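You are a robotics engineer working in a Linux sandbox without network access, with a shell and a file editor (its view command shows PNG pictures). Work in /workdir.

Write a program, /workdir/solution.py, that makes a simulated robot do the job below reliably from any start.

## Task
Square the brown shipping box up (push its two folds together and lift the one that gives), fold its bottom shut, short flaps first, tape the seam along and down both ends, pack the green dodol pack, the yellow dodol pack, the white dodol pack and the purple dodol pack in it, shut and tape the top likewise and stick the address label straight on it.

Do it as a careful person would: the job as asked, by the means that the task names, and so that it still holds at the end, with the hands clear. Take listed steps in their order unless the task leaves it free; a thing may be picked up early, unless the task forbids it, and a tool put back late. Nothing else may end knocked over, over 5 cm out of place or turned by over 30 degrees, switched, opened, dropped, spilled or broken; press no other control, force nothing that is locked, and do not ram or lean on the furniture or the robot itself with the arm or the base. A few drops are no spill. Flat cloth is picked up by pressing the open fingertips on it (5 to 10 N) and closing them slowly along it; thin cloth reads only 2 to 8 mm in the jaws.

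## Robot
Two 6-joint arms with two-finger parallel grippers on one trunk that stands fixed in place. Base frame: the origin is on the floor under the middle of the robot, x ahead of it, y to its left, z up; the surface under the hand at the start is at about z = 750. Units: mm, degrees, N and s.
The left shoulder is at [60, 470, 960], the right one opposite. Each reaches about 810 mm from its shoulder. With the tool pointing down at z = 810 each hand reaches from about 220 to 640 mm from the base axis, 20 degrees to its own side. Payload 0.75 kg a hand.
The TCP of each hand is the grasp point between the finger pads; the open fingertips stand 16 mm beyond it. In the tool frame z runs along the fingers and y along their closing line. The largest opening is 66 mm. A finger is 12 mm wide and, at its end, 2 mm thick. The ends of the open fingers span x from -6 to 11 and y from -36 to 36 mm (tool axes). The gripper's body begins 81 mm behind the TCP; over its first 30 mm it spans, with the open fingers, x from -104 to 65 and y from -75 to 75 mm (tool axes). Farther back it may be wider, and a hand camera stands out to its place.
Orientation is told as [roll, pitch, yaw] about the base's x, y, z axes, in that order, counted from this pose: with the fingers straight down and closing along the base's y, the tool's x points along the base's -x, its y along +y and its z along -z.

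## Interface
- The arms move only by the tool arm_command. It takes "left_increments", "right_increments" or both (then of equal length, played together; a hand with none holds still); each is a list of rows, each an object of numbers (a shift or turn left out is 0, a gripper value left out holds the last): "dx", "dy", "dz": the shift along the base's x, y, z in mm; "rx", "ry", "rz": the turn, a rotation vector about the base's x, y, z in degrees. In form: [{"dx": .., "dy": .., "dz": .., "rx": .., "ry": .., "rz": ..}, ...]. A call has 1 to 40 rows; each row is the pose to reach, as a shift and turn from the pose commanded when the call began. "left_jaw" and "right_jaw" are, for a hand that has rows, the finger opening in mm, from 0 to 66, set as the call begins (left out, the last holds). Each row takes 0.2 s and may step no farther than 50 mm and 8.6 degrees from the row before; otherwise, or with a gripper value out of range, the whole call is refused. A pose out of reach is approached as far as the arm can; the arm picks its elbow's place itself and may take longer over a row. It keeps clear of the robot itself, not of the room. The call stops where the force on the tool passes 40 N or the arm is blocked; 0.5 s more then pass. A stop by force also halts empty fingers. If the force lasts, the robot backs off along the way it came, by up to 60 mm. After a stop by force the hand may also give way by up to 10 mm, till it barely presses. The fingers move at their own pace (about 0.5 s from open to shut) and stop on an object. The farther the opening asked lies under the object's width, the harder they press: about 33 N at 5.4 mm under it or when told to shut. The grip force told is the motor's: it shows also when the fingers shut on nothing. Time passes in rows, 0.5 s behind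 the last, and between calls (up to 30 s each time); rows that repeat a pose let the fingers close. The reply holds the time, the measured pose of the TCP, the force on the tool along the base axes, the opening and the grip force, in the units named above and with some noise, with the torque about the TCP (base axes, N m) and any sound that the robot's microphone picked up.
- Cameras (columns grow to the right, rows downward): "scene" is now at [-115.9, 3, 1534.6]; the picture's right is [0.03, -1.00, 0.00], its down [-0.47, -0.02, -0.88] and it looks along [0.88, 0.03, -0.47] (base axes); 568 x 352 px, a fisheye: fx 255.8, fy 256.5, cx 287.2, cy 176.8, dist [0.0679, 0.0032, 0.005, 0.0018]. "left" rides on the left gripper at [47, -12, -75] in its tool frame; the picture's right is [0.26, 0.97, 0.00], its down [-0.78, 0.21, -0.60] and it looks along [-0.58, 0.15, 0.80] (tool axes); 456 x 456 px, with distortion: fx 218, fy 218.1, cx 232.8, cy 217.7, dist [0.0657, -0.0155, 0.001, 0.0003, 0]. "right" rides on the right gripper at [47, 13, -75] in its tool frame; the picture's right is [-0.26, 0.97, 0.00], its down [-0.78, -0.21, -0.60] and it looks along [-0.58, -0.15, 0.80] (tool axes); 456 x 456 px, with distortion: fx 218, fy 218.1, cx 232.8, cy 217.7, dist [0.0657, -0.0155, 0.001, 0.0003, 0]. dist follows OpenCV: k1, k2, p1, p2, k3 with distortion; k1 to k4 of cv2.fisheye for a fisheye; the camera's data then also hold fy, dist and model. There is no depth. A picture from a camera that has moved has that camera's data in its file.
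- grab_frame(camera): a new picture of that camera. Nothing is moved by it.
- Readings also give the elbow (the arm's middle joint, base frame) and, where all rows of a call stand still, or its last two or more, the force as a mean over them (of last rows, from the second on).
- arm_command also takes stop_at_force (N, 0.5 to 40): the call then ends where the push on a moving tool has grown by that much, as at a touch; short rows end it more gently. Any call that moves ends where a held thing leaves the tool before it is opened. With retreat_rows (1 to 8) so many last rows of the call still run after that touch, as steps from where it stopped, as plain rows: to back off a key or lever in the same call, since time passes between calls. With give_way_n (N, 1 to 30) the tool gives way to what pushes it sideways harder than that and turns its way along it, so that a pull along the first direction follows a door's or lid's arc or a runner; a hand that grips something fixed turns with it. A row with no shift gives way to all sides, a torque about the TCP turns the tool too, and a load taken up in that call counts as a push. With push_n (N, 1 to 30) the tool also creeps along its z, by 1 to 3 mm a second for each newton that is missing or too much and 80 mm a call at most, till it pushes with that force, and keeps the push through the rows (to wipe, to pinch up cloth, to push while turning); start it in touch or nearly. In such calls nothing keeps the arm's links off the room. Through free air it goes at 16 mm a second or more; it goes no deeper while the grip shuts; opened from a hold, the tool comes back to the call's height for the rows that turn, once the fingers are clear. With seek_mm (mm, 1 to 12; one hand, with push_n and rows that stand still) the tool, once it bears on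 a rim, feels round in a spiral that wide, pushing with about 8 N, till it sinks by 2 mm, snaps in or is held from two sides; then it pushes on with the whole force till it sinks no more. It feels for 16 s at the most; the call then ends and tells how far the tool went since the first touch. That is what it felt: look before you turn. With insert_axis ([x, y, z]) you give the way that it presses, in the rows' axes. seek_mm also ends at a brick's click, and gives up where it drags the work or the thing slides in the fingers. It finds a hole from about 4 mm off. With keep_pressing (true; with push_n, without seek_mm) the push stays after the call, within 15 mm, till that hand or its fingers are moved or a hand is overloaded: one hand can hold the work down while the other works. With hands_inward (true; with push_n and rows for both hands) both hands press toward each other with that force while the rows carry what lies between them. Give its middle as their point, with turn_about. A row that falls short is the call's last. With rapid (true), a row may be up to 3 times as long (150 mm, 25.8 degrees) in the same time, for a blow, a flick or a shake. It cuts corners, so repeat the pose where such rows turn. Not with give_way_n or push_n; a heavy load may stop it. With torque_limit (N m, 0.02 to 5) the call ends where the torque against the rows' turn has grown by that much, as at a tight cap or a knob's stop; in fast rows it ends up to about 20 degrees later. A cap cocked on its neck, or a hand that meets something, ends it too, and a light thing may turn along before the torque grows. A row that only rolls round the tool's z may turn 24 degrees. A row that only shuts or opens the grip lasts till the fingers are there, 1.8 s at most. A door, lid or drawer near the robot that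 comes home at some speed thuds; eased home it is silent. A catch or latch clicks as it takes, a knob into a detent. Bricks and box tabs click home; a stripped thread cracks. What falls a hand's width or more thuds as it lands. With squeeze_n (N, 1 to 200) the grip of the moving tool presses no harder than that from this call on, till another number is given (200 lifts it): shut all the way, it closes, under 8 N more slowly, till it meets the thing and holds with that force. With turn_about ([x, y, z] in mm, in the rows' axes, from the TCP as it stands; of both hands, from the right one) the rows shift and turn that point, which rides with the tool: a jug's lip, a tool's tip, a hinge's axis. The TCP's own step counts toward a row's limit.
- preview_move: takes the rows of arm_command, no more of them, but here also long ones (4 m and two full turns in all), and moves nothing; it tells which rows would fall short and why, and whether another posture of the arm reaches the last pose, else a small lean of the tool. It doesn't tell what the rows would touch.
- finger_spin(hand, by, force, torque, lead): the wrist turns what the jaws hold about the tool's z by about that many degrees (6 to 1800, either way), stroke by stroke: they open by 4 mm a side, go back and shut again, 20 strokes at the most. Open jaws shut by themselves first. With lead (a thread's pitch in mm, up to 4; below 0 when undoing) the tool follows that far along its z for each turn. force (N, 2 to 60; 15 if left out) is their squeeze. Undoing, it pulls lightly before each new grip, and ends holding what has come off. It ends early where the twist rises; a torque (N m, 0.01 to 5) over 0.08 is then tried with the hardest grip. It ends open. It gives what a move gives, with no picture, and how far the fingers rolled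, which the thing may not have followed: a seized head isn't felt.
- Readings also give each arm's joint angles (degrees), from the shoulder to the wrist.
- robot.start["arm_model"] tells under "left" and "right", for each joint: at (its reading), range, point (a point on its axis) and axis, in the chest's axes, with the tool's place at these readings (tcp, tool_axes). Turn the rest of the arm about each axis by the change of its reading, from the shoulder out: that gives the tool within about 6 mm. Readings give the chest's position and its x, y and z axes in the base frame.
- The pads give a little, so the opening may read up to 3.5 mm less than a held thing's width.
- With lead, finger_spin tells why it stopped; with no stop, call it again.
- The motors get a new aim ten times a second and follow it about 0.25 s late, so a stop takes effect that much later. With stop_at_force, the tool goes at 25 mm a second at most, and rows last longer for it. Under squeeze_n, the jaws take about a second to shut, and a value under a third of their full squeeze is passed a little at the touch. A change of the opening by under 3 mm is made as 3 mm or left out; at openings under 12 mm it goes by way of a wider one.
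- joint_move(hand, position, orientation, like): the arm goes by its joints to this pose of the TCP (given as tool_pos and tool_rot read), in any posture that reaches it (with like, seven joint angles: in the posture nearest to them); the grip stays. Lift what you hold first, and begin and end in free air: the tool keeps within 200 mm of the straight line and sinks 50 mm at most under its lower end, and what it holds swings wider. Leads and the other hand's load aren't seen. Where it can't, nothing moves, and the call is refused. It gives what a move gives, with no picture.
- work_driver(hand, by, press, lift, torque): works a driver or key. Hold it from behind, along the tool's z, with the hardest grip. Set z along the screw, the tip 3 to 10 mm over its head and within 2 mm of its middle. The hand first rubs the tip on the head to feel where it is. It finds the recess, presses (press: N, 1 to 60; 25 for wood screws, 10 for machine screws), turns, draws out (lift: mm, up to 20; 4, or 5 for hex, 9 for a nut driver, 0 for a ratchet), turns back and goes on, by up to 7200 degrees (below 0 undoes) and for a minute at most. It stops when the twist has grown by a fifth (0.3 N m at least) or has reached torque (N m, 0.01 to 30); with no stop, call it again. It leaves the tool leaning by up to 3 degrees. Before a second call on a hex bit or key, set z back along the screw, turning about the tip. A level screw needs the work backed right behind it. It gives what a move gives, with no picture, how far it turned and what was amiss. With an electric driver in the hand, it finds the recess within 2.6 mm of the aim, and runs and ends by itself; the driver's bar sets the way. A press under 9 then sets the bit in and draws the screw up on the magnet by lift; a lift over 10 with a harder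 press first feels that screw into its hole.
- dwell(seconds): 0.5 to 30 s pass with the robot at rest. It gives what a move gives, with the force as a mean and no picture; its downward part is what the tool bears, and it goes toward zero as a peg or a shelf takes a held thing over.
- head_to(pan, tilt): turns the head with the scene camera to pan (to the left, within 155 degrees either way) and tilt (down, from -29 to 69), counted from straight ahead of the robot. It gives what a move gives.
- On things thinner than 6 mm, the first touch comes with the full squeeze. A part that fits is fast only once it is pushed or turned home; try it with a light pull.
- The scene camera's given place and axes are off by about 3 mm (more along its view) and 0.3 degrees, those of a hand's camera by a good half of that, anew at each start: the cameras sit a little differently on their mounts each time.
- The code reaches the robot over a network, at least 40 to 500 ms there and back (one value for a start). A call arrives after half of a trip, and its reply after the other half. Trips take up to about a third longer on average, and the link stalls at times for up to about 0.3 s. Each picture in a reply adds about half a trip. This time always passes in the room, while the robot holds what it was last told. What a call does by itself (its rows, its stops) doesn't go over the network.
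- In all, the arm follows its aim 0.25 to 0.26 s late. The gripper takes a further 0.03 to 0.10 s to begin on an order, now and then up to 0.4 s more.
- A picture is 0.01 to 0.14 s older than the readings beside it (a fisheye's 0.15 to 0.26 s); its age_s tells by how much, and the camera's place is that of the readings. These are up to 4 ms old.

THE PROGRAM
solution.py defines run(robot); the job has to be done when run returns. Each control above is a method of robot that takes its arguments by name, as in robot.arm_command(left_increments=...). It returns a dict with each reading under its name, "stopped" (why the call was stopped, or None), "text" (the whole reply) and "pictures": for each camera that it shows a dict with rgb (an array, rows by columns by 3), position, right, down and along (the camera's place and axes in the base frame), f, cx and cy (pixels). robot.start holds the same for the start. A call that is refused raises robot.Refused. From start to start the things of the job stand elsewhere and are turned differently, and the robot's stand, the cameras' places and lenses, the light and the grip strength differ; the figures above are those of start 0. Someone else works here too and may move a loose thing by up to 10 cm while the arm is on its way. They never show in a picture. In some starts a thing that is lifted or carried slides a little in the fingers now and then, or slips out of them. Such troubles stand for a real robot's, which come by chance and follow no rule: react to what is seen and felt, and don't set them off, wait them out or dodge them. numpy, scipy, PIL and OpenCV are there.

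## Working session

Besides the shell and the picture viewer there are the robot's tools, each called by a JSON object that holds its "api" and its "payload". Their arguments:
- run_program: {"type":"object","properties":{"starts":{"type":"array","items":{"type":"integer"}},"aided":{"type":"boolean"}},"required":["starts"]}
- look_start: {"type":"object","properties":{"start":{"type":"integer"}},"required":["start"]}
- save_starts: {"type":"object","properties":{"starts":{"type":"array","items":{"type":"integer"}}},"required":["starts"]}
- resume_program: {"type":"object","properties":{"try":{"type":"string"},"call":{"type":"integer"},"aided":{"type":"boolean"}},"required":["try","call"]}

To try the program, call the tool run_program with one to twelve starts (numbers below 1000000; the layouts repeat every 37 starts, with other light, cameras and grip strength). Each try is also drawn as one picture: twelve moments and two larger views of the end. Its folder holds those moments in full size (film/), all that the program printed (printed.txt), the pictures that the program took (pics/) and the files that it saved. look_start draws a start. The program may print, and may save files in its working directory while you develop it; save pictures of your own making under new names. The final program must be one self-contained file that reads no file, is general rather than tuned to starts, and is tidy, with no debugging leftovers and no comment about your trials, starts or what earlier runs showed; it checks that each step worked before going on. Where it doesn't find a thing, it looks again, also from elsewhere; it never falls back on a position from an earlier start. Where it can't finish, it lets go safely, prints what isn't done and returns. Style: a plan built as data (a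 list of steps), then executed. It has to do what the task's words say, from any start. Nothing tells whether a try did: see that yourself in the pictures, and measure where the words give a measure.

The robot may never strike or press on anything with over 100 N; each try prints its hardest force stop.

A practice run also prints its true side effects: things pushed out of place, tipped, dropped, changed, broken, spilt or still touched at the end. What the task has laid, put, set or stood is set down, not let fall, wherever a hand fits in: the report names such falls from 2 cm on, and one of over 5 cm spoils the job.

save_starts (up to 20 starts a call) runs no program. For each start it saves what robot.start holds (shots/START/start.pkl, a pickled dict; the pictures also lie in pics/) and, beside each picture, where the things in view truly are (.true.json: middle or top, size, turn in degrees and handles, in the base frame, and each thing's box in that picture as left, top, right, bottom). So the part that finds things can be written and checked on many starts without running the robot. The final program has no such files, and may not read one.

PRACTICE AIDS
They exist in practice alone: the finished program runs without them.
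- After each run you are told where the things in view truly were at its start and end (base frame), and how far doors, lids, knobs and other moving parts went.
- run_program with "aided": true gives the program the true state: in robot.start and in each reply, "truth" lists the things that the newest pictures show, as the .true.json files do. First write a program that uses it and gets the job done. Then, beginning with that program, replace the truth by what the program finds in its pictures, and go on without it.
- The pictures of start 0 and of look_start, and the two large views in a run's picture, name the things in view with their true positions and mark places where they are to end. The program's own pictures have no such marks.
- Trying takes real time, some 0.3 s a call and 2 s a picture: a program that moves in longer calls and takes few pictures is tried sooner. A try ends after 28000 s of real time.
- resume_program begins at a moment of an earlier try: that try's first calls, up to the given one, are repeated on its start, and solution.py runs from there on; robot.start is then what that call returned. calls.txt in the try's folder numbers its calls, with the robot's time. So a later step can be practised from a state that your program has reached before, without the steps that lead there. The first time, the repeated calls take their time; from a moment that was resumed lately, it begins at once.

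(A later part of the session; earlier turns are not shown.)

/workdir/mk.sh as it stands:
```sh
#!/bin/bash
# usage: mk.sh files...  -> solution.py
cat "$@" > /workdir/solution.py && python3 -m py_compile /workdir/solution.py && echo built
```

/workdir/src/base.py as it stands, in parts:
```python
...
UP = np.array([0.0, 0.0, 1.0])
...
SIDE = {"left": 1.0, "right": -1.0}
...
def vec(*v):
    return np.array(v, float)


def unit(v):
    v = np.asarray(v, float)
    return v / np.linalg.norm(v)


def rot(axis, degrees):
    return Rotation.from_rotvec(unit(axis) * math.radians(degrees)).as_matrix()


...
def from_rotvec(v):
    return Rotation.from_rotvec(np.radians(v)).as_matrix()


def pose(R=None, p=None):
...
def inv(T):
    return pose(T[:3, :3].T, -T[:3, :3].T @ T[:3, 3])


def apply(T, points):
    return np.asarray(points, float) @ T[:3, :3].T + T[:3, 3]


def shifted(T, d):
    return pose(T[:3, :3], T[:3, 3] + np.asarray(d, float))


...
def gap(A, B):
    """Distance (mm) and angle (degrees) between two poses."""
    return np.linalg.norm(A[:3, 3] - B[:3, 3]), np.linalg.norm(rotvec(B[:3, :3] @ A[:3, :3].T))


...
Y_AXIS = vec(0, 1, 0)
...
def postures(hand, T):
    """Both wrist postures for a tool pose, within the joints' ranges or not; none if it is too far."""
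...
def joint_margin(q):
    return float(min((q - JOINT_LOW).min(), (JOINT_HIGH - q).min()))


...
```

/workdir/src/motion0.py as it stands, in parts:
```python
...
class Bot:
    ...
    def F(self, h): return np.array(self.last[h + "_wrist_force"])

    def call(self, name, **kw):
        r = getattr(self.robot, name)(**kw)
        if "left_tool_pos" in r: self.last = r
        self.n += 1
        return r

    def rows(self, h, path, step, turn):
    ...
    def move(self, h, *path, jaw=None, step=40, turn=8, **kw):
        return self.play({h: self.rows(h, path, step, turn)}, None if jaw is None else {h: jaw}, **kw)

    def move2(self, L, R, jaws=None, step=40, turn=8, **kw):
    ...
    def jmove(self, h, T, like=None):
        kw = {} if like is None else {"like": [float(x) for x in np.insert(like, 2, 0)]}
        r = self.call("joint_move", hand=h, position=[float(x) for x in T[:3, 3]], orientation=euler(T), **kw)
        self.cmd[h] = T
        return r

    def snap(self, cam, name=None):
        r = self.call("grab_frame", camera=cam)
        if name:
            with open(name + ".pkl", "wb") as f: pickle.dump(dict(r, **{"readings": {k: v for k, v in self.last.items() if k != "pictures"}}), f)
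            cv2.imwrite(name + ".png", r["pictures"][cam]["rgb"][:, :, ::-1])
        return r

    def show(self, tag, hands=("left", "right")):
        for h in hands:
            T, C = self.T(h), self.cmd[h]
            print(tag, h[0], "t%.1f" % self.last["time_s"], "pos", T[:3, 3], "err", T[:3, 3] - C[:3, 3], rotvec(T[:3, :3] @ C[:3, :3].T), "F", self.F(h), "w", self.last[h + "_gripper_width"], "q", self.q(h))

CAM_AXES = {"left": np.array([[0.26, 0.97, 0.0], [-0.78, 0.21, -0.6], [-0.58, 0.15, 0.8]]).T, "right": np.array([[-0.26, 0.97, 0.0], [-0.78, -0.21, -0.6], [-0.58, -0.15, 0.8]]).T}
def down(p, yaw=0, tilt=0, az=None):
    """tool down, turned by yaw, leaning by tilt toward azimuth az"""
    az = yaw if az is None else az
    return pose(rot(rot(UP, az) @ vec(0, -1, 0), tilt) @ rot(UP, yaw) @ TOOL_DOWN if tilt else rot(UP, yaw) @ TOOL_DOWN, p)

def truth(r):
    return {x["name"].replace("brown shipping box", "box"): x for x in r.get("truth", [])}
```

View /workdir/runs/004_start3/film.png

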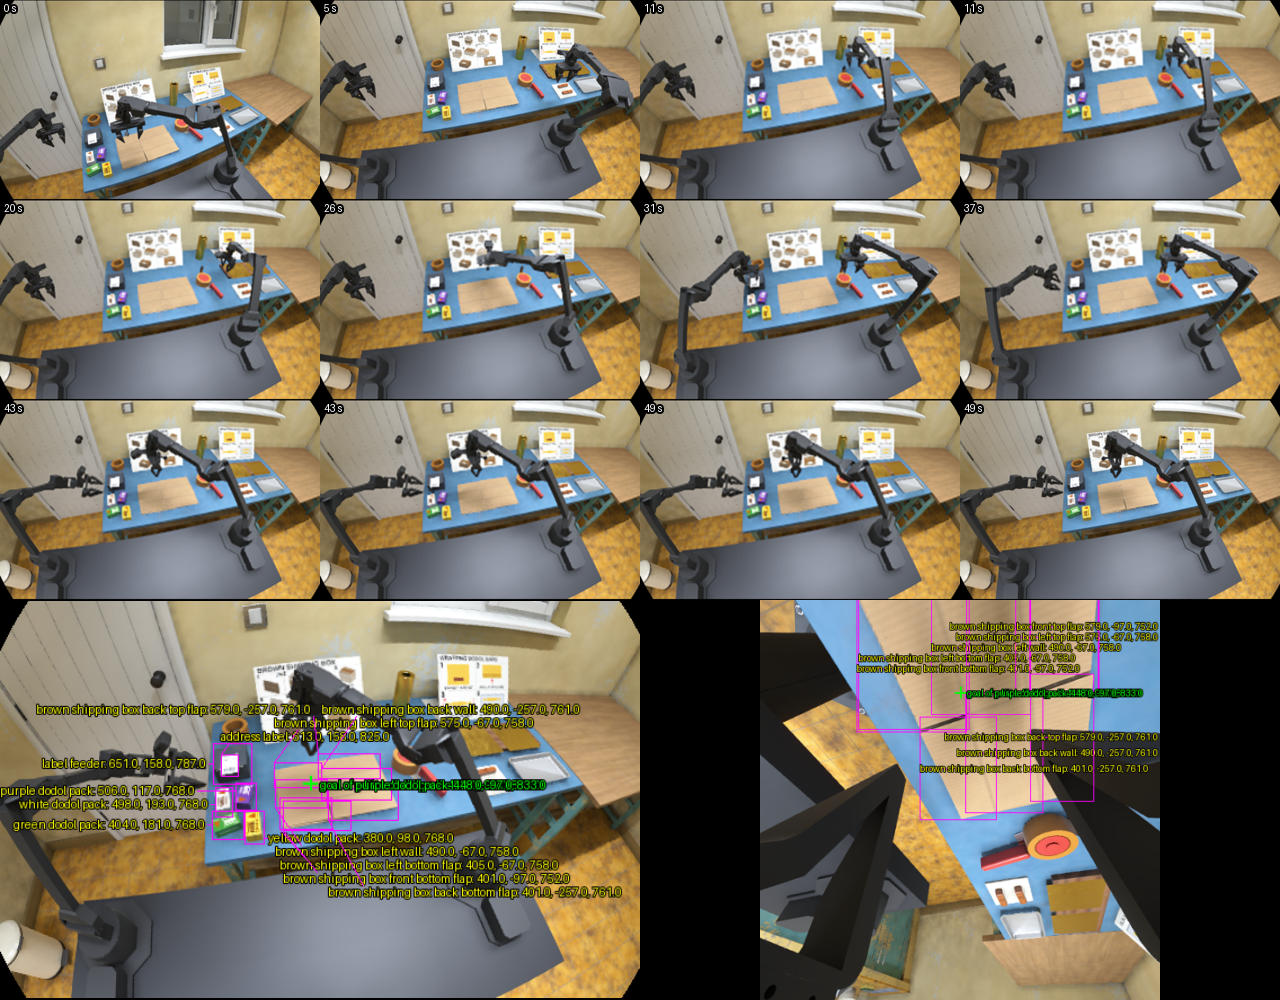

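```bash
cd /workdir; cat > mont.py <<'EOF'
#!/usr/bin/env python3
# usage: mont.py out.png cols scale files...   (wrist pictures named r*/l* or *_left/_right are turned 180 deg if -f)
import sys,cv2,numpy as np,os
a=sys.argv[1:]
flip='-f' in a
if flip: a.remove('-f')
out,cols,scale=a[0],int(a[1]),float(a[2])
ims=[]
for f in a[3:]:
    crop=None
    if ':' in f: f,c=f.split(':'); crop=list(map(int,c.split(',')))
    im=cv2.imread(f)
    if im is None: print('missing',f); continue
    if flip and im.shape[0]==456: im=im[::-1,::-1]
    if crop: im=im[crop[1]:crop[3],crop[0]:crop[2]]
    im=cv2.resize(np.ascontiguousarray(im),None,fx=scale,fy=scale,interpolation=cv2.INTER_CUBIC if scale>1 else cv2.INTER_AREA)
    cv2.putText(im,os.path.basename(f)[:-4],(4,16),0,0.55,(0,0,255),2)
    ims.append(im)
H=max(i.shape[0] for i in ims);W=max(i.shape[1] for i in ims)
ims=[cv2.copyMakeBorder(i,0,H-i.shape[0],0,W-i.shape[1],0) for i in ims]
while len(ims)%cols: ims.append(np.zeros_like(ims[0]))
cv2.imwrite(out,np.vstack([np.hstack(ims[i:i+cols]) for i in range(0,len(ims),cols)]))
EOF
chmod +x mont.py; R=runs/004_start3; ./mont.py v/a.png 3 1.3 -f $R/r[1-6].png; ./mont.py v/b.png 3 1.3 -f $R/l[0-5].png; grep -a "tape\|gun" $R/printed.txt | cut -c1-400
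```

```text
{'name': 'red tape gun', 'centre': [509.0, -498.0, 779.0], 'size': [307.0, 125.0, 58.0], 'yaw': 10.0, 'tilt': 0, 'foot_top_z': [750.0, 808.0], 'handles': [[420.0, -532.0, 779.0]]}
{'name': 'red tape gun', 'centre': [509.0, -498.0, 779.0], 'size': [307.0, 125.0, 58.0], 'yaw': 10.0, 'tilt': 0, 'foot_top_z': [750.0, 808.0], 'handles': [[420.0, -532.0, 779.0]]}
```

View /workdir/v/a.png

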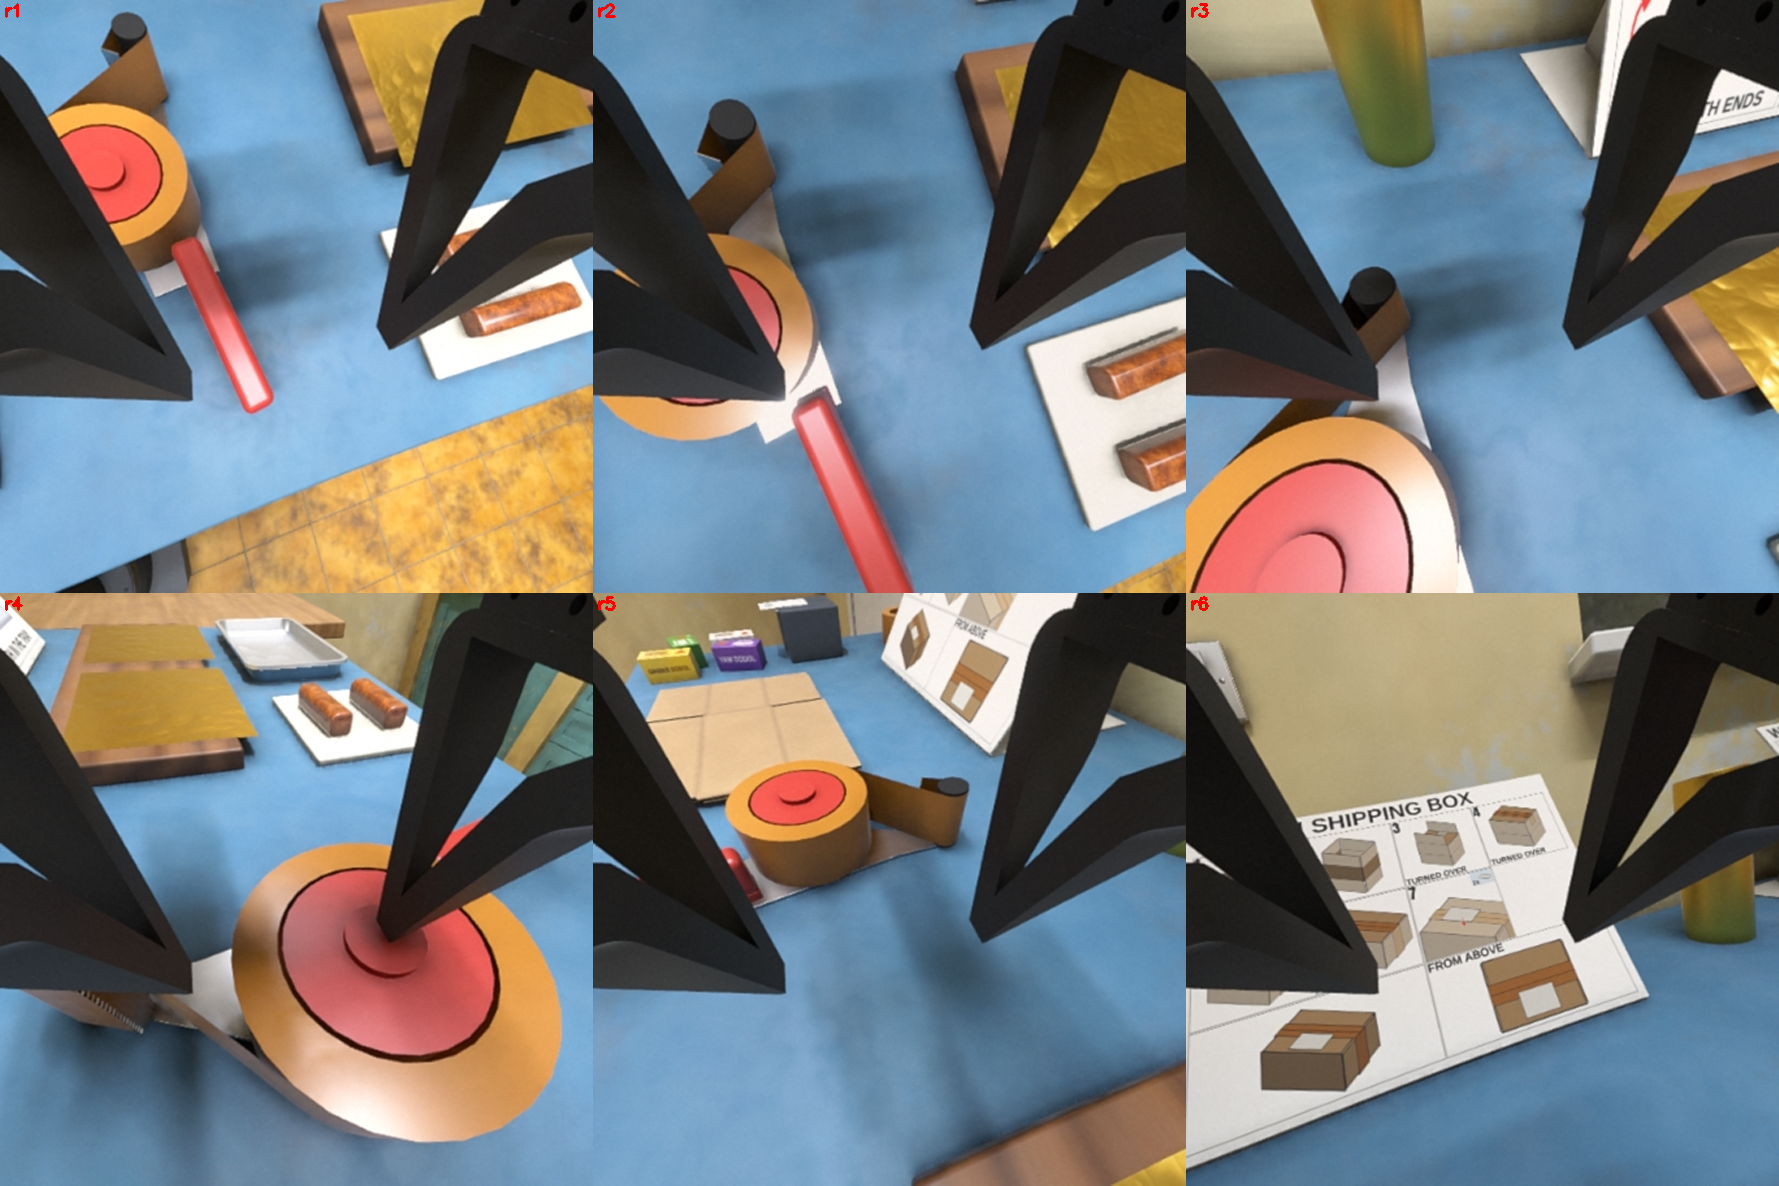

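View /workdir/v/b.png

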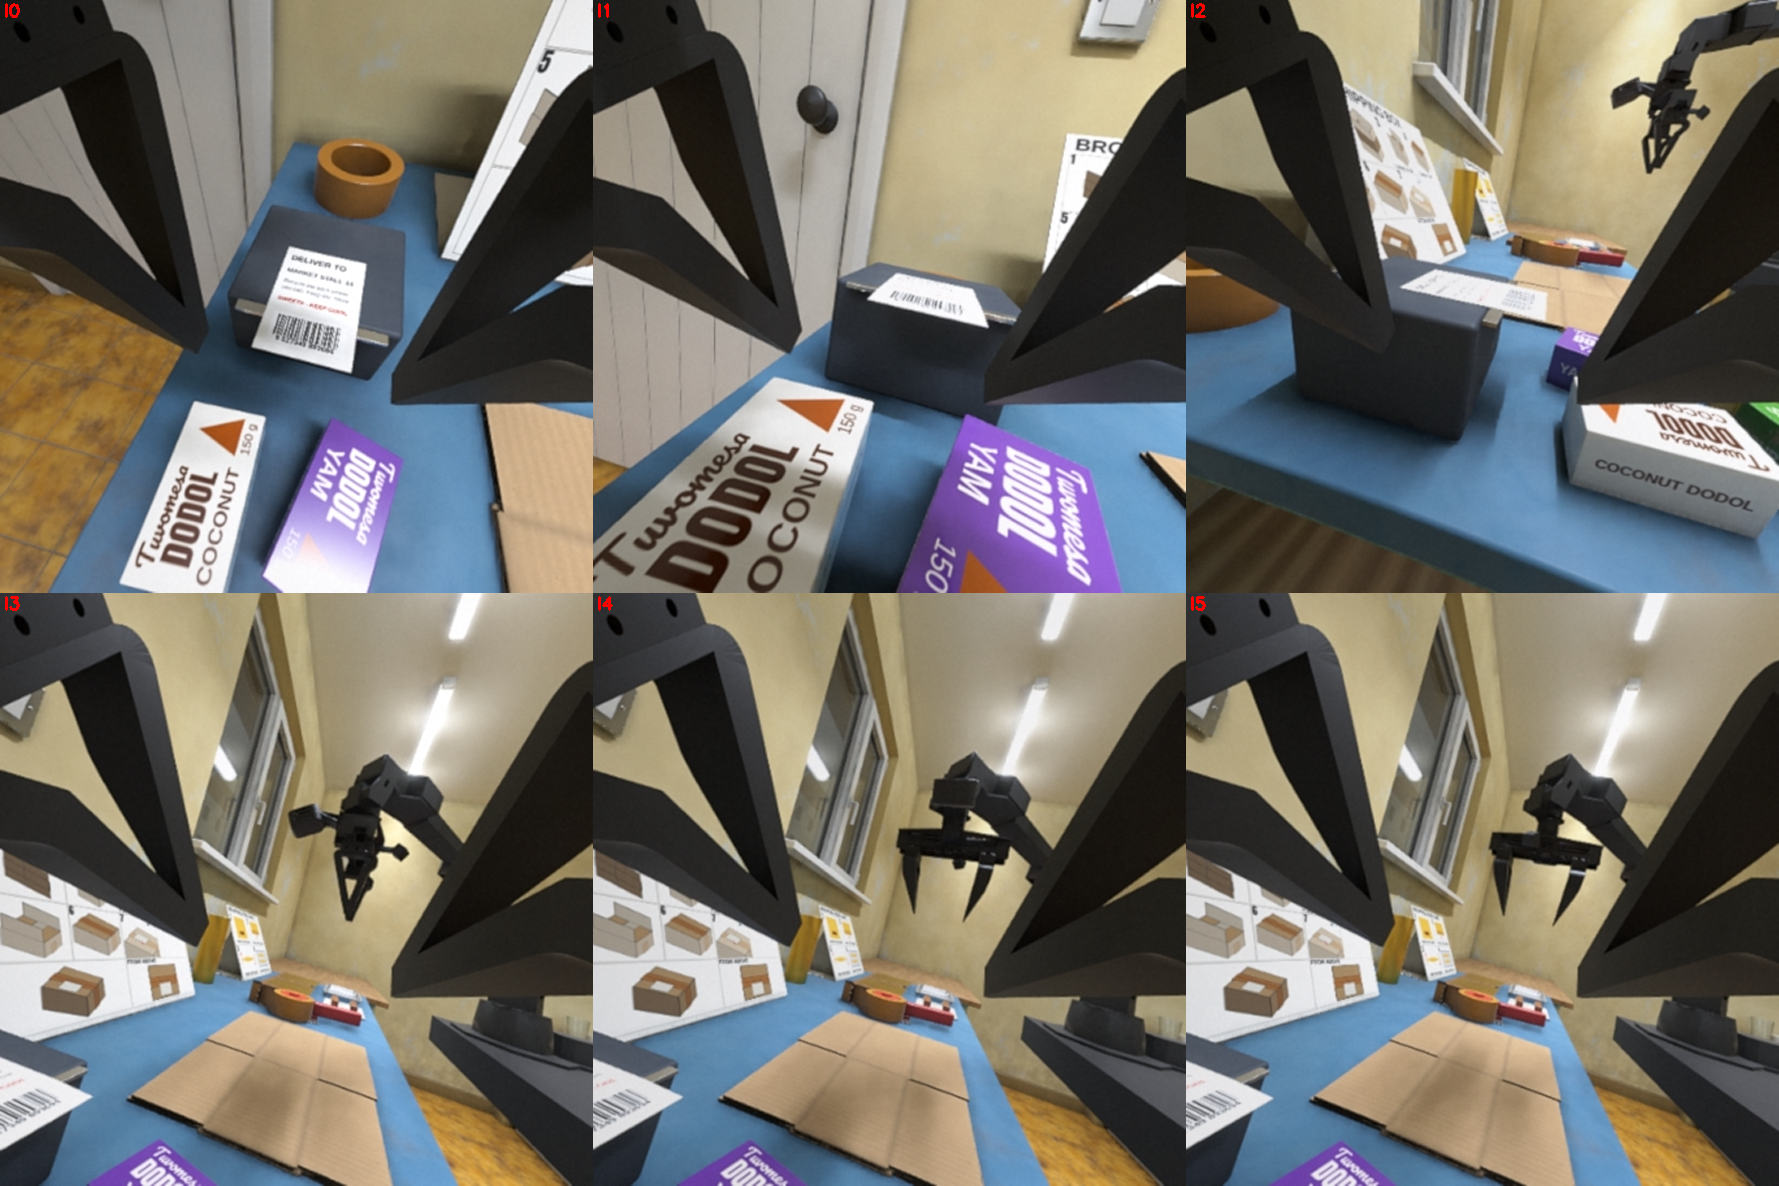

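```bash
cd /workdir; cat > src/cam.py <<'EOF'

# ---------------------------------------------------------------- cameras

class View:
    """A picture with the lens and the pose (camera to base) it was taken with."""

    def __init__(self, picture):
        self.rgb = np.asarray(picture["rgb"])
        axes = np.column_stack([picture["right"], picture["down"], picture["along"]])
        self.T = pose(Rotation.from_matrix(axes).as_matrix(), picture["position"])
        self.f = vec(picture["f"], picture.get("fy", picture["f"]))
        self.c = vec(picture["cx"], picture["cy"])
        self.dist = np.asarray(picture["dist"], float)
        self.fisheye = picture["model"] == "fisheye"

    def pixels(self, points):
        """Where points of the camera's own frame show; far outside the picture if behind it."""
        P = np.asarray(points, float)
        x, y, z = P[..., 0], P[..., 1], P[..., 2]
        k = self.dist
        if self.fisheye:
            r = np.hypot(x, y) + 1e-9
            t = np.arctan2(r, z)
            s = t * (1 + k[0] * t ** 2 + k[1] * t ** 4 + k[2] * t ** 6 + k[3] * t ** 8) / r
            u, v = x * s, y * s
        else:
            z = np.maximum(z, 1e-3)
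            x, y = x / z, y / z
            r2 = np.minimum(x * x + y * y, 3.0)
            s = 1 + k[0] * r2 + k[1] * r2 ** 2 + k[4] * r2 ** 3
            u = x * s + 2 * k[2] * x * y + k[3] * (r2 + 2 * x * x)
            v = y * s + k[2] * (r2 + 2 * y * y) + 2 * k[3] * x * y
        return np.stack([u, v], -1) * self.f + self.c

    def project(self, points):
        return self.pixels(apply(inv(self.T), points))

    def rays(self, pixels):
        """Unit directions, in the base frame, that these pixels look along."""
        px = np.asarray(pixels, float)
        K = np.array([[self.f[0], 0, self.c[0]], [0, self.f[1], self.c[1]], [0, 0, 1]])
        undistort = cv2.fisheye.undistortPoints if self.fisheye else cv2.undistortPoints
        xy = undistort(px.reshape(-1, 1, 2), K, self.dist).reshape(-1, 2)
        d = np.c_[xy, np.ones(len(xy))] @ self.T[:3, :3].T
        return (d / np.linalg.norm(d, axis=1, keepdims=True)).reshape(px.shape[:-1] + (3,))

    def on_level(self, pixels, z):
        d = self.rays(pixels)
        return self.T[:3, 3] + d * ((z - self.T[2, 3]) / d[..., 2:3])

    def sample(self, points, image=None):
        """The picture's values at a grid of points."""
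        px = self.project(points).astype(np.float32)
        return cv2.remap(self.rgb if image is None else image, px[..., 0], px[..., 1], cv2.INTER_LINEAR)

EOF
cat >> src/motion0.py <<'EOF'

CAM_AT = {"left": vec(47, -12, -75), "right": vec(47, 13, -75)}
def cam_pose(h, R, campos):
    return pose(R, np.asarray(campos, float) - R @ CAM_AT[h])
EOF
cat > exp/e2.py <<'EOF'

def run(robot):
    b = Bot(robot)
    r = b.call("head_to", pan=-12, tilt=52)
    r = b.move2([down((350, 450, 1050))], [down((450, -450, 1000))])
    D = lambda *a: down((0,0,0), *a)[:3,:3]
    k=0
    for R, c in [(D(0,0),(510,-500,1050)), (D(0,0),(420,-520,950)),(D(0,0),(645,-480,930)), (D(0,-5),(635,-478,905)), (D(0,-5),(620,-470,905)),(D(-60,0),(620,-420,900)),(D(-90,0),(635,-400,870)), (D(-120,0),(680,-400,870))]:
        b.move("right", cam_pose("right", R, c)); b.show("b", ["right"])
        r = b.snap("right", "r%d" % k); k+=1
    b.move("right", down((500, -450, 950), 0, 0))
    for R, c in [(D(90,0),(640,-560,870)),(D(90,0),(460,-600,900))]:
        b.move("right", shifted(cam_pose("right", R, c),(0,0,80)), cam_pose("right", R, c)); b.show("b", ["right"])
        r = b.snap("right", "r%d" % k); k+=1
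        b.move("right", shifted(cam_pose("right", R, c),(0,0,80)))
    b.move("right", down((500, -450, 950), 0, 0))
    k=0
    for R, c in [(D(0,0),(400,-200,1050)), (D(0,0),(450,-180,1100)),(D(0,-20),(450,-200,1100)),(D(30,20),(350,-230,1000)),(D(90,20),(480,-400,1000))]:
        b.move("right", cam_pose("right", R, c)); b.show("b", ["right"])
        r = b.snap("right", "b%d" % k); k+=1
    T=truth(r)
    print(list(T))
EOF
./mk.sh src/base.py src/cam.py src/motion0.py exp/e2.py
```

```text
built
```

{"api": "run_program", "payload": {"starts": [3], "aided": true}}

```text
start 3: the program ran to its end; ended at 46 s after 36 calls; force stops 0; side effects: none; picture: runs/005_start3/film.png
truly, at the start (base frame, mm): brown shipping box middle [490.0, -97.0, 752.0], turned -90.0 degrees; green dodol pack middle [404.0, 181.0, 768.0], turned 104.0 degrees; brown shipping box inside top [448.0, -97.0, 833.0], turned -90.0 degrees; yellow dodol pack middle [380.0, 98.0, 768.0], turned 0.0 degrees; white dodol pack middle [498.0, 193.0, 768.0], turned 3.0 degrees; purple dodol pack middle [506.0, 117.0, 768.0], turned 165.0 degrees; address label middle [613.0, 158.0, 825.0], turned -90.0 degrees; brown shipping box left bottom flap middle [405.0, -67.0, 758.0], turned to 0.0 degrees (shut 90.0, open 0.0); brown shipping box front bottom flap middle [401.0, -97.0, 752.0], turned to 0.0 degrees (shut 90.0, open 0.0); brown shipping box left wall middle [490.0, -67.0, 758.0], turned to 2.0 degrees (shut 90.0, open 0.0); brown shipping box back bottom flap middle [401.0, -257.0, 761.0], turned to 0.0 degrees (shut 90.0, open 0.0); label feeder middle [651.0, 158.0, 787.0], turned -90.0 degrees; brown shipping box back wall middle [490.0, -257.0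, 761.0], turned to 178.0 degrees (shut 90.0, open 0.0); brown shipping box left top flap middle [575.0, -67.0, 758.0], turned to 0.0 degrees (shut 90.0, open 0.0); brown shipping box front top flap middle [579.0, -97.0, 752.0], turned to 0.0 degrees (shut 90.0, open 0.0); brown shipping box back top flap middle [579.0, -257.0, 761.0], turned to 0.0 degrees (shut 90.0, open 0.0)
truly, at the end (base frame, mm): brown shipping box middle [490.0, -97.0, 752.0], turned -90.0 degrees; green dodol pack middle [404.0, 181.0, 768.0], turned 104.0 degrees; brown shipping box inside top [448.0, -97.0, 833.0], turned -90.0 degrees; yellow dodol pack middle [380.0, 98.0, 768.0], turned 0.0 degrees; white dodol pack middle [498.0, 193.0, 768.0], turned 3.0 degrees; purple dodol pack middle [506.0, 117.0, 768.0], turned 165.0 degrees; address label middle [613.0, 158.0, 825.0], turned -90.0 degrees; brown shipping box right wall middle [490.0, -288.0, 755.0], turned to 2.0 degrees (shut 90.0, open 0.0); red tape gun middle [460.0, -460.0, 779.0], turned 33.0 degrees; brown shipping box back wall middle [490.0, -257.0, 761.0], turned to 178.0 degrees (shut 90.0, open 0.0); brown shipping box back bottom flap middle [401.0, -257.0, 761.0], turned to 0.0 degrees (shut 90.0, open 0.0); brown shipping box right top flap middle [575.0, -287.0, 755.0], turned to -0.0 degrees (shut 90.0, open 0.0); brown shipping box back top flap middle [579.0, -257.0, 761.0], turned to 0.0 degrees (shut 90.0, open 0.0); brown shipping box front bottom flap middle [401.0, -97.0, 752.0], turned to 0.0 degrees (shut 90.0, open 0.0); brown shipping box left wall middle [490.0, -67.0, 758.0], turned to 2.0 degrees (shut 90.0, open 0.0); brown shipping box left bottom flap middle [405.0, -67.0, 758.0], turned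 to 0.0 degrees (shut 90.0, open 0.0)
truly, parts that move: brown shipping box left bottom flap turns from 90 (shut) to 0 (open) degrees: 0 at the start, 0 to 0 on the way, 0 at the end; brown shipping box front bottom flap turns from 90 (shut) to 0 (open) degrees: 0 at the start, 0 to 0 on the way, 0 at the end; brown shipping box left wall turns from 90 (shut) to 0 (open) degrees: 2 at the start, 2 to 2 on the way, 2 at the end; brown shipping box back bottom flap turns from 90 (shut) to 0 (open) degrees: 0 at the start, 0 to 0 on the way, 0 at the end; brown shipping box back wall turns from 90 (shut) to 0 (open) degrees: 178 at the start, 178 to 178 on the way, 178 at the end; brown shipping box left top flap turns from 90 (shut) to 0 (open) degrees: 0 at the start, 0 to 0 on the way, 0 at the end; brown shipping box front top flap turns from 90 (shut) to 0 (open) degrees: 0 at the start, 0 to 0 on the way, 0 at the end; brown shipping box back top flap turns from 90 (shut) to 0 (open) degrees: 0 at the start, 0 to 0 on the way, 0 at the end
b r t5.6 pos [ 553.4 -510.3  979.3] err [-3.6  2.7  4.3] [ 1.2  0.2 -0. ] F [-16.8   1.4  -4.4] w 66.0 q [-5.2 28.7 64.2  1.2 87.4 -5.2]
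b r t7.4 pos [ 465.4 -533.   869. ] err [-1.6  0.  -6. ] [ 1.5  1.8 -0. ] F [12.4 -1.2 -2.1] w 66.0 q [ -9.4  20.1 100.4   1.4  61.5 -10.2]
b r t9.9 pos [ 655.4 -500.   858.3] err [-36.6  -7.    3.3] [ 1.3  0.4 -0. ] F [-5.6 -0.1  2. ] w 66.0 q [-3.3 68.3 13.5  1.3 98.6 -3.2]
b r t11.2 pos [ 634.9 -497.9  811.7] err [-40.4  -6.9 -14.5] [ 1.4  2.1 -0. ] F [21.3 -1.6 -2. ] w 66.0 q [-3.1 68.1 23.2  1.  95.9 -3.1]
b r t12.4 pos [ 621.4 -490.   812. ] err [-38.9  -7.  -14.2] [ 1.3  1.9 -0.1] F [24.9 -1.2 -1.4] w 66.0 q [-2.4 60.1 39.   1.  87.9 -2.5]
b r t15.3 pos [ 591.3 -474.3  815.3] err [-40.9  -7.1  -9.7] [-0.1  1.2  0.1] F [14.5 -1.7 -3.2] w 65.9 q [-0.4 45.9 65.8 -0.1 69.5 59.4]
b r t17.1 pos [ 585.6 -454.5  801.3] err [-36.4  -7.5   6.3] [-0.8 -0.   0.4] F [11.6 -1.   2.9] w 65.8 q [ 2.  45.2 70.2 -0.9 64.7 91.9]
b r t19.1 pos [ 606.8 -441.6  802.9] err [-38.4  -7.4   7.9] [-1.4  0.4  0.2] F [-19.4  -2.    1.8] w 66.0 q [  3.5  50.   60.5  -1.4  70.  123.7]
b r t26.7 pos [ 615.5 -514.2  806.7] err [-37.5  -1.2  11.7] [0.8 1.8 0. ] F [4.5 0.5 2.6] w 66.0 q [ -4.8  53.3  53.2   0.6  75.3 -95. ]
b r t30.2 pos [ 439.  -556.3  839.4] err [-34.   -3.3  14.4] [ 0.8  1.4 -0.1] F [2.2 0.  4.3] w 66.0 q [ -13.1   19.6  108.1    0.5   53.9 -103.4]
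b r t37.0 pos [ 409.5 -221.2  982.5] err [-37.5  -8.2   7.5] [ 0.9 -0.1 -0.1] F [-10.3  -7.3  -4.7] w 66.0 q [35.1 14.4 85.9  0.7 79.1 35. ]
b r t38.4 pos [ 459.8 -196.6 1032.1] err [-37.2  -3.6   7.1] [ 0.8 -0.1  0. ] F [-12.9  -7.9  -6.4] w 66.0 q [34.1 25.7 59.   0.7 94.7 34.2]
b r t40.0 pos [ 434.3 -215.9 1022.7] err [-34.2  -2.9   9.3] [ 0.6 -0.6 -0.4] F [-14.1  -7.3  -5.1] w 66.0 q [ 29.7  31.8  52.9  10.9 111.6  32.6]
b r t42.5 pos [ 382.6 -212.8  946.2] err [-34.4  -6.5   0.6] [-0.1  1.9 -0.1] F [ 9.2  7.2 -0.2] w 66.0 q [ 39.6   3.1 110.7  -3.   48.1  11.5]
b r t45.1 pos [ 453.9 -333.9  955.7] err [-39.1  -3.7  10.1] [0.2 1.7 0. ] F [-11.4  -0.8  -2.8] w 66.0 q [  9.5  12.2  96.8  21.5  70.5 -87.5]
['box', 'green dodol pack', 'box inside', 'yellow dodol pack', 'white dodol pack', 'purple dodol pack', 'address label', 'box right wall', 'red tape gun', 'box back wall', 'box back bottom flap', 'box right top flap', 'box back top flap', 'box front bottom flap', 'box left wall', 'box left bottom flap']
```

```bash
cd /workdir; R=runs/005_start3; ./mont.py v/a.png 4 1.0 -f $R/r[0-9].png $R/b[01].png; python3 -c "
import pickle,glob
for k in range(10):
    r=pickle.load(open('$R/r%d.pkl'%k,'rb'))
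    print(k,[ (x['centre'],x['yaw'],x['handles']) for x in r['truth'] if 'gun' in x['name']])
"
```

```text
0 [([509.0, -498.0, 779.0], 10.0, [[420.0, -532.0, 779.0]])]
1 [([509.0, -498.0, 779.0], 10.0, [[420.0, -532.0, 779.0]])]
2 [([509.0, -498.0, 779.0], 10.0, [[420.0, -532.0, 779.0]])]
3 [([509.0, -498.0, 779.0], 10.0, [[420.0, -532.0, 779.0]])]
4 [([509.0, -498.0, 779.0], 10.0, [[420.0, -532.0, 779.0]])]
5 [([476.0, -480.0, 779.0], 18.0, [[392.0, -525.0, 779.0]])]
6 [([458.0, -466.0, 779.0], 19.0, [[375.0, -512.0, 779.0]])]
7 [([479.0, -456.0, 779.0], 34.0, [[410.0, -522.0, 779.0]])]
8 [([460.0, -460.0, 779.0], 33.0, [[391.0, -525.0, 779.0]])]
9 [([460.0, -460.0, 779.0], 33.0, [[391.0, -525.0, 779.0]])]
```

View /workdir/v/a.png

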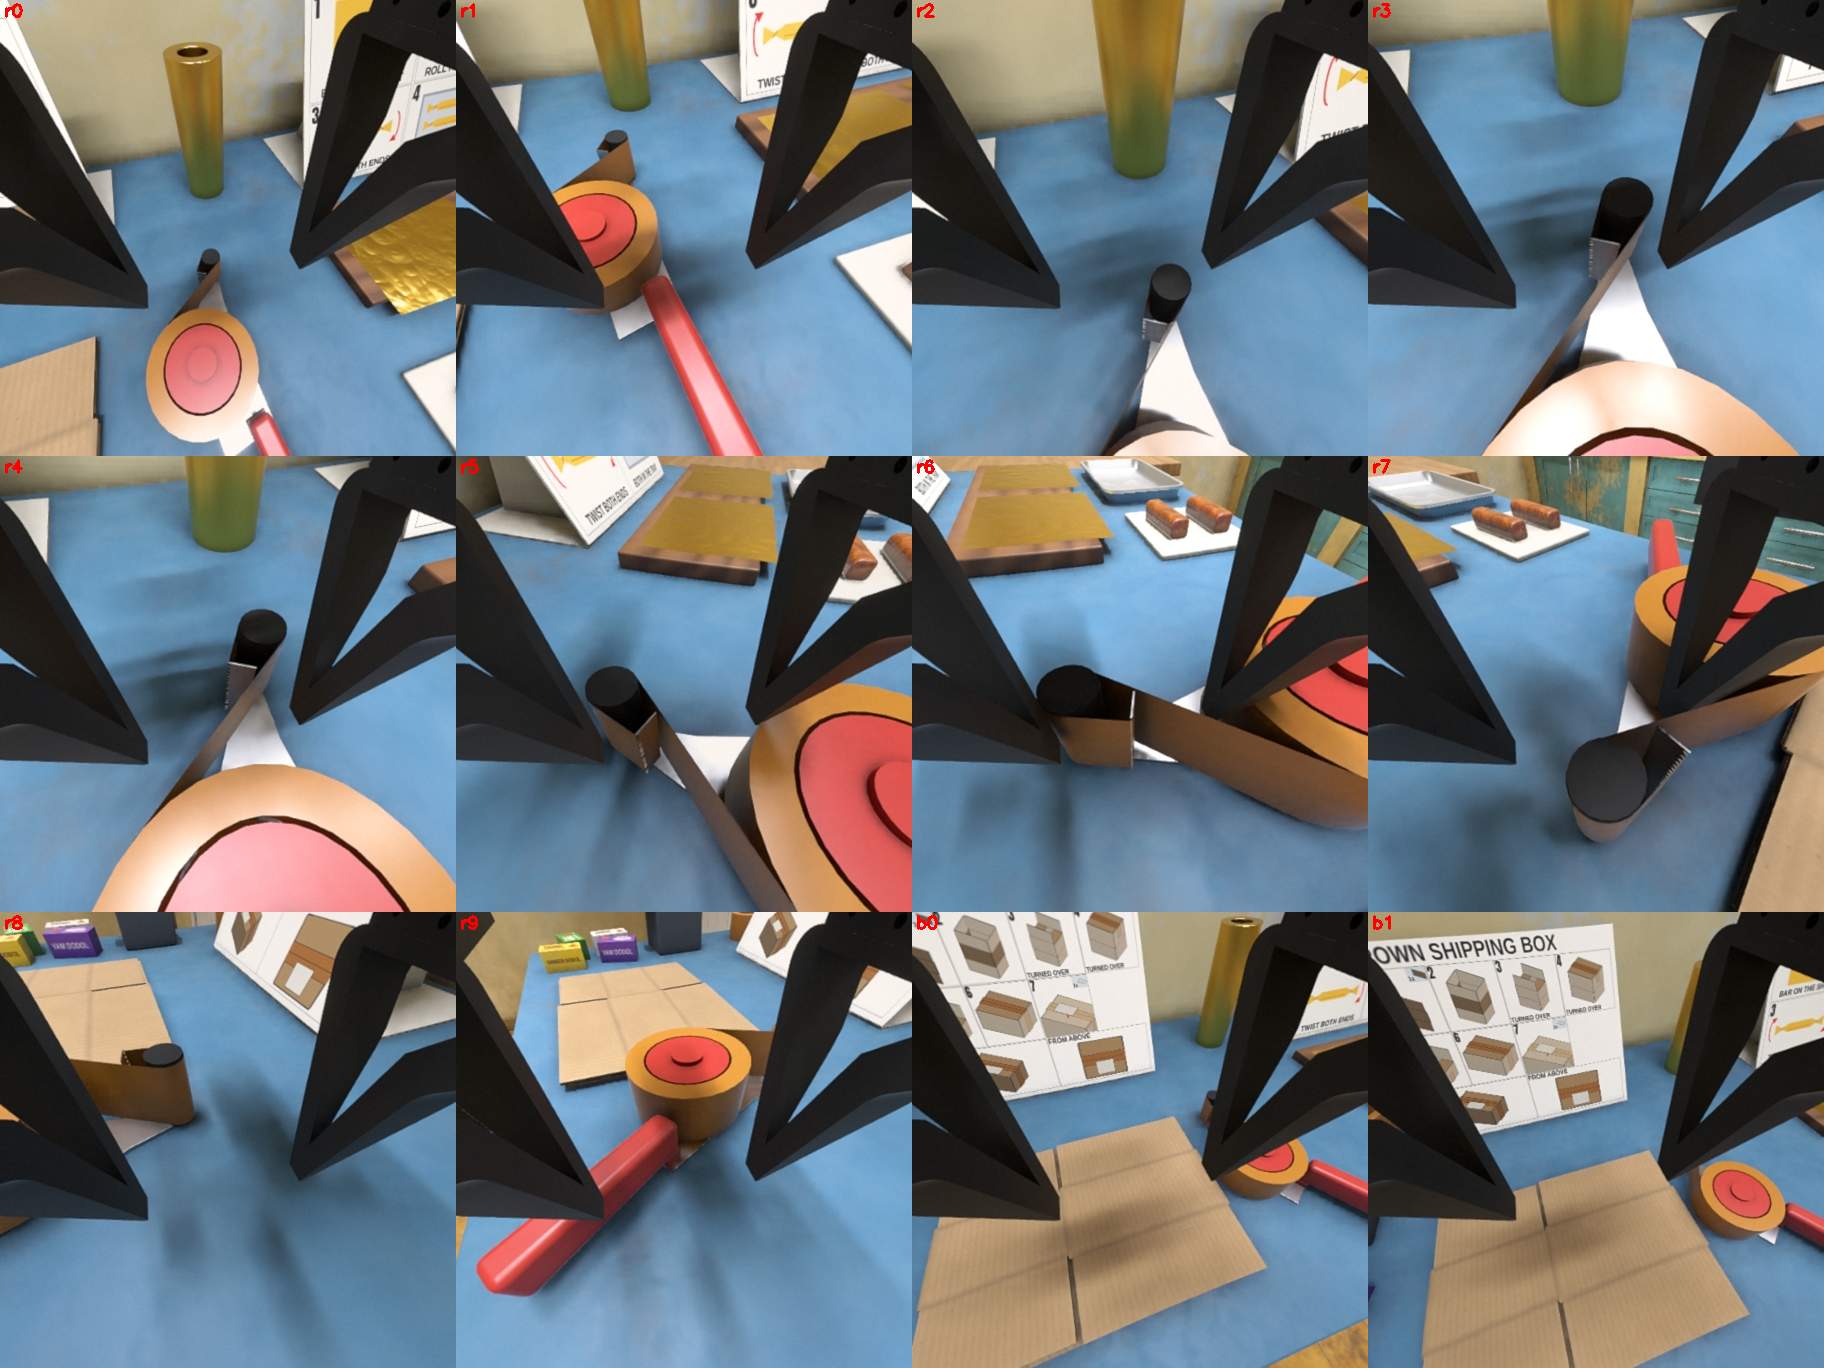

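```bash
cd /workdir; cat > dev.py <<'EOF'
import pickle, json, os, sys, glob
exec(open('/workdir/src/base.py').read()); exec(open('/workdir/src/cam.py').read())
np.set_printoptions(precision=1, suppress=True, linewidth=200)
def load(f):
    r=pickle.load(open(f,'rb'))
    v=View(list(r['pictures'].values())[0]); v.reply=r
    v.truth={x["name"].replace("brown shipping box", "box"): x for x in r.get("truth", [])}
    return v
def topview(v,z,x0,x1,y0,y1,res=0.5,grid=20,T=None):
    xs=np.arange(x1,x0,-res); ys=np.arange(y1,y0,-res)
    P=np.stack(np.broadcast_arrays(xs[:,None],ys[None,:],z),-1).astype(float)
    if T is not None: P=apply(T,P)
    im=v.sample(P)[:,:,::-1].copy()
    if grid:
        o=im.copy()
        for x in np.arange(np.ceil(x0/grid)*grid,x1,grid):
            r=int(round((x1-x)/res)); cv2.line(o,(0,r),(im.shape[1],r),(0,255,0),1); cv2.putText(im,'%d'%x,(0,r),0,0.4,(0,255,255),1)
        for y in np.arange(np.ceil(y0/grid)*grid,y1,grid):
            c=int(round((y1-y)/res)); cv2.line(o,(c,0),(c,im.shape[0]),(0,255,0),1); cv2.putText(im,'%d'%y,(c,12),0,0.4,(0,255,255),1)
        im=cv2.addWeighted(im,0.75,o,0.25,0)
    return im
EOF
cat > /tmp/t.py <<'EOF'
exec(open('/workdir/dev.py').read())
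G=pose(rot(UP,10),(509,-498,0))
ims=[]
for f,z in [('005_start3/r0',808),('005_start3/r1',808),('005_start3/r4',808),('005_start3/r0',752),('004_start3/r2',808)]:
    v=load(f'/workdir/runs/{f}.pkl')
    ims.append(topview(v,z,-180,180,-80,80,0.42,20,G))
cv2.imwrite('/workdir/v/a.png',np.hstack(ims))
EOF
python3 /tmp/t.py
```

```text
(no output)
```

View /workdir/v/a.png

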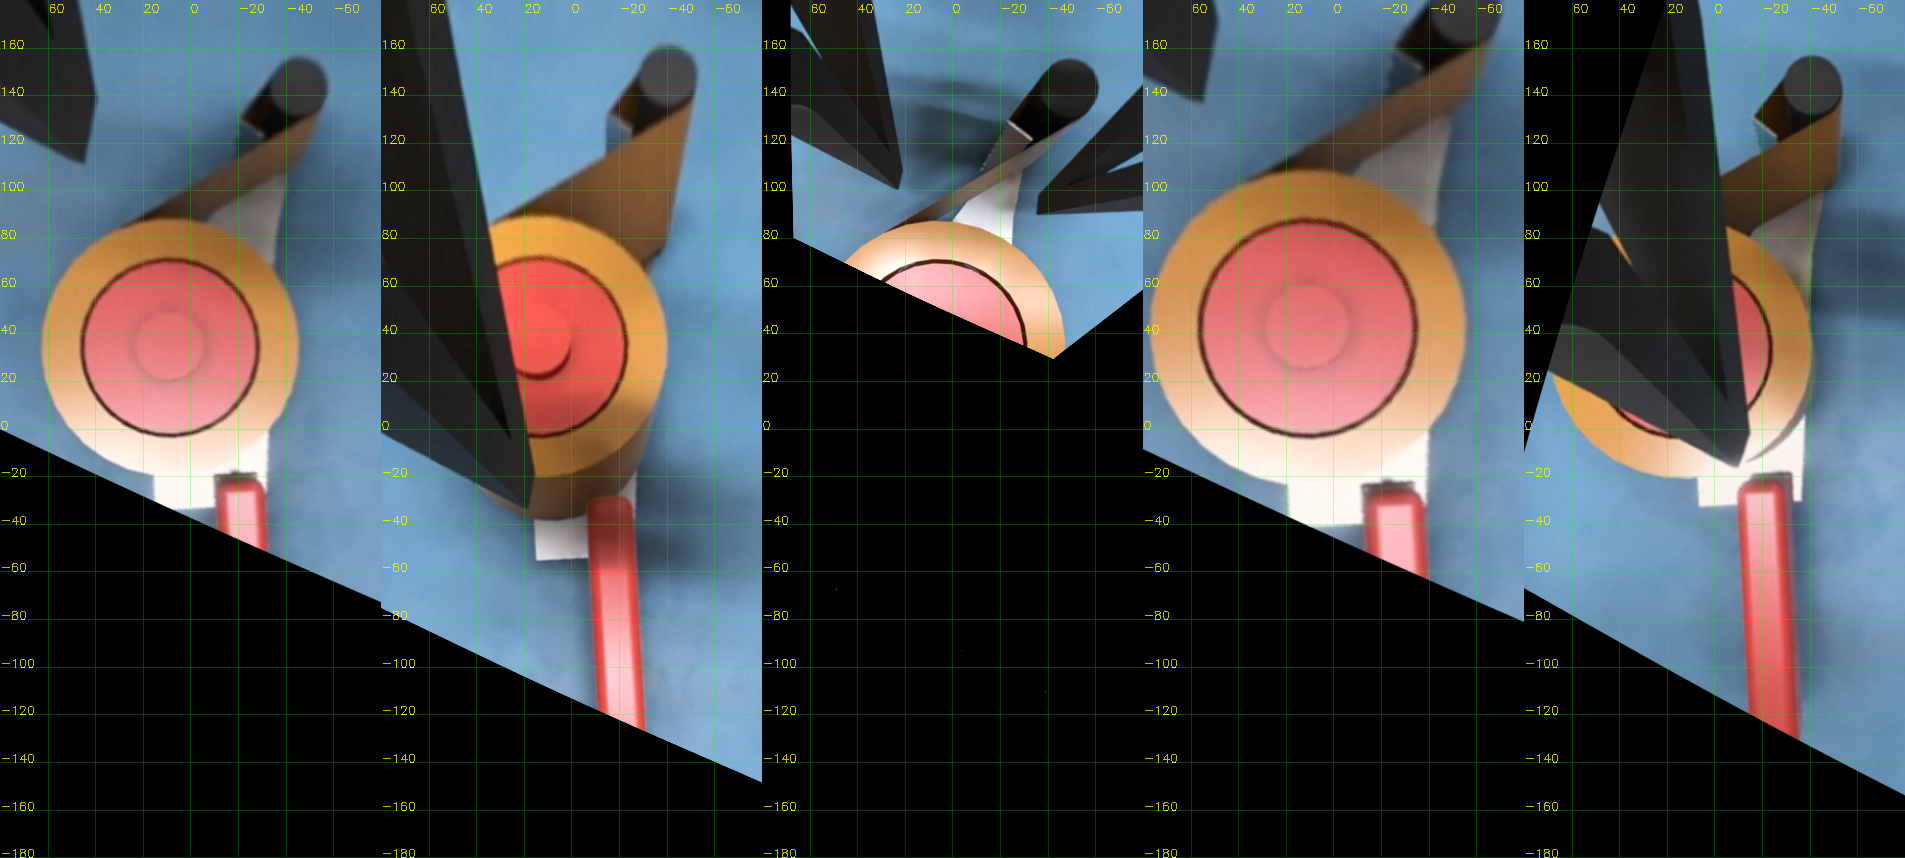

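```bash
cd /workdir; cat > exp/e3.py <<'EOF'

def nearest(h, T, q):
    c = [p for p in postures(h, T)]
    if not c: return None
    return min(c, key=lambda p: np.abs(p - q)[3:].sum())

def path_ok(b, h, T, m=4):
    q = b.q(h)
    for P in b.rows(h, [T], 20, 4):
        n = nearest(h, P, q)
        if n is None or joint_margin(n) < m or n[2] < 24 or np.abs(n - q).max() > 20: return False
        q = n
    return True

def run(robot):
    b = Bot(robot)
    rng = np.random.default_rng(1)
    r = b.call("head_to", pan=-12, tilt=52)
    r = b.move2([down((350, 450, 1050))], [down((400, -450, 1000))])
    r = b.snap("scene", "s0")
    tr = truth(r)
    C = (np.array(tr["box back wall"]["centre"]) + tr["box left wall"]["centre"]) / 2 + vec(0, -15, 0)
    data = []
    for h, N in (("right", 30), ("left", 24)):
        k = 0
        while k < N:
            d = rot(UP, rng.uniform(0, 360)) @ rot(Y_AXIS, rng.uniform(0, 50)) @ UP
            campos = C + d * rng.uniform(280, 400)
            z = unit(C - campos + rng.normal(0, 15, 3))
            x = unit(np.cross(z, rng.normal(0, 1, 3)))
            Rc = np.column_stack([x, np.cross(z, x), z]) @ rot(vec(1, 0, 0), -15)
            R = Rc @ Rotation.from_matrix(CAM_AXES[h]).as_matrix().T
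            T = cam_pose(h, R, campos)
            if T[2, 3] < 900 or T[0, 3] > 600 or T[2, 2] > -0.1 or not path_ok(b, h, T): continue
            if gap(T, b.cmd[h])[1] > 110: continue
            P = b.rows(h, [T], 40, 8)
            q0 = b.q(h)
            b.move(h, T)
            q1 = b.q(h)
            qs = []; q = q0
            for X in P: q = nearest(h, X, q); qs.append(q)
            b.snap(h, "%s%02d" % (h[0], k)); k += 1
            data.append(dict(h=h, q0=q0, qs=qs, q1=q1, q2=b.q(h), qr=nearest(h, b.T(h), q1), F=b.F(h)))
            for j in range(2):
                T2 = pose(from_rotvec(rng.normal(0, 2, 3)) @ T[:3, :3], T[:3, 3] + rng.normal(0, 10, 3))
                if path_ok(b, h, T2):
                    q0 = b.q(h); b.move(h, T2)
                    data.append(dict(h=h, q0=q0, qs=[nearest(h, T2, q0)], q1=b.q(h), q2=b.q(h), qr=nearest(h, b.T(h), q0), F=b.F(h)))
        b.jmove(h, down((400, 450 * SIDE[h], 1050)), like=vec(0, 0, 90, 0, 90, 0))
    pickle.dump(data, open("data.pkl", "wb"))
    b.move2([down((420, 130, 980), -90, 54)], [down((450, -130, 1000), 0, 0)])
    b.snap("left", "g0")
    b.move("right", down((450, -130, 1000), 90, 0))
    b.snap("left", "g1")
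    b.move("right", down((450, -130, 1000), 0, 0), down((450, -130, 1000), -90, 0), jaw=0)
    b.snap("left", "g2")
    b.move("left", down((400, 60, 980), -90, 54)); b.move("right", down((450, -80, 960), 0, 0))
    b.snap("left", "g3")
    b.move("right", down((450, -80, 960), -90, 0))
    b.snap("left", "g4")
    b.snap("right", "g5")
EOF
./mk.sh src/base.py src/cam.py src/motion0.py exp/e3.py
```

```text
built
```

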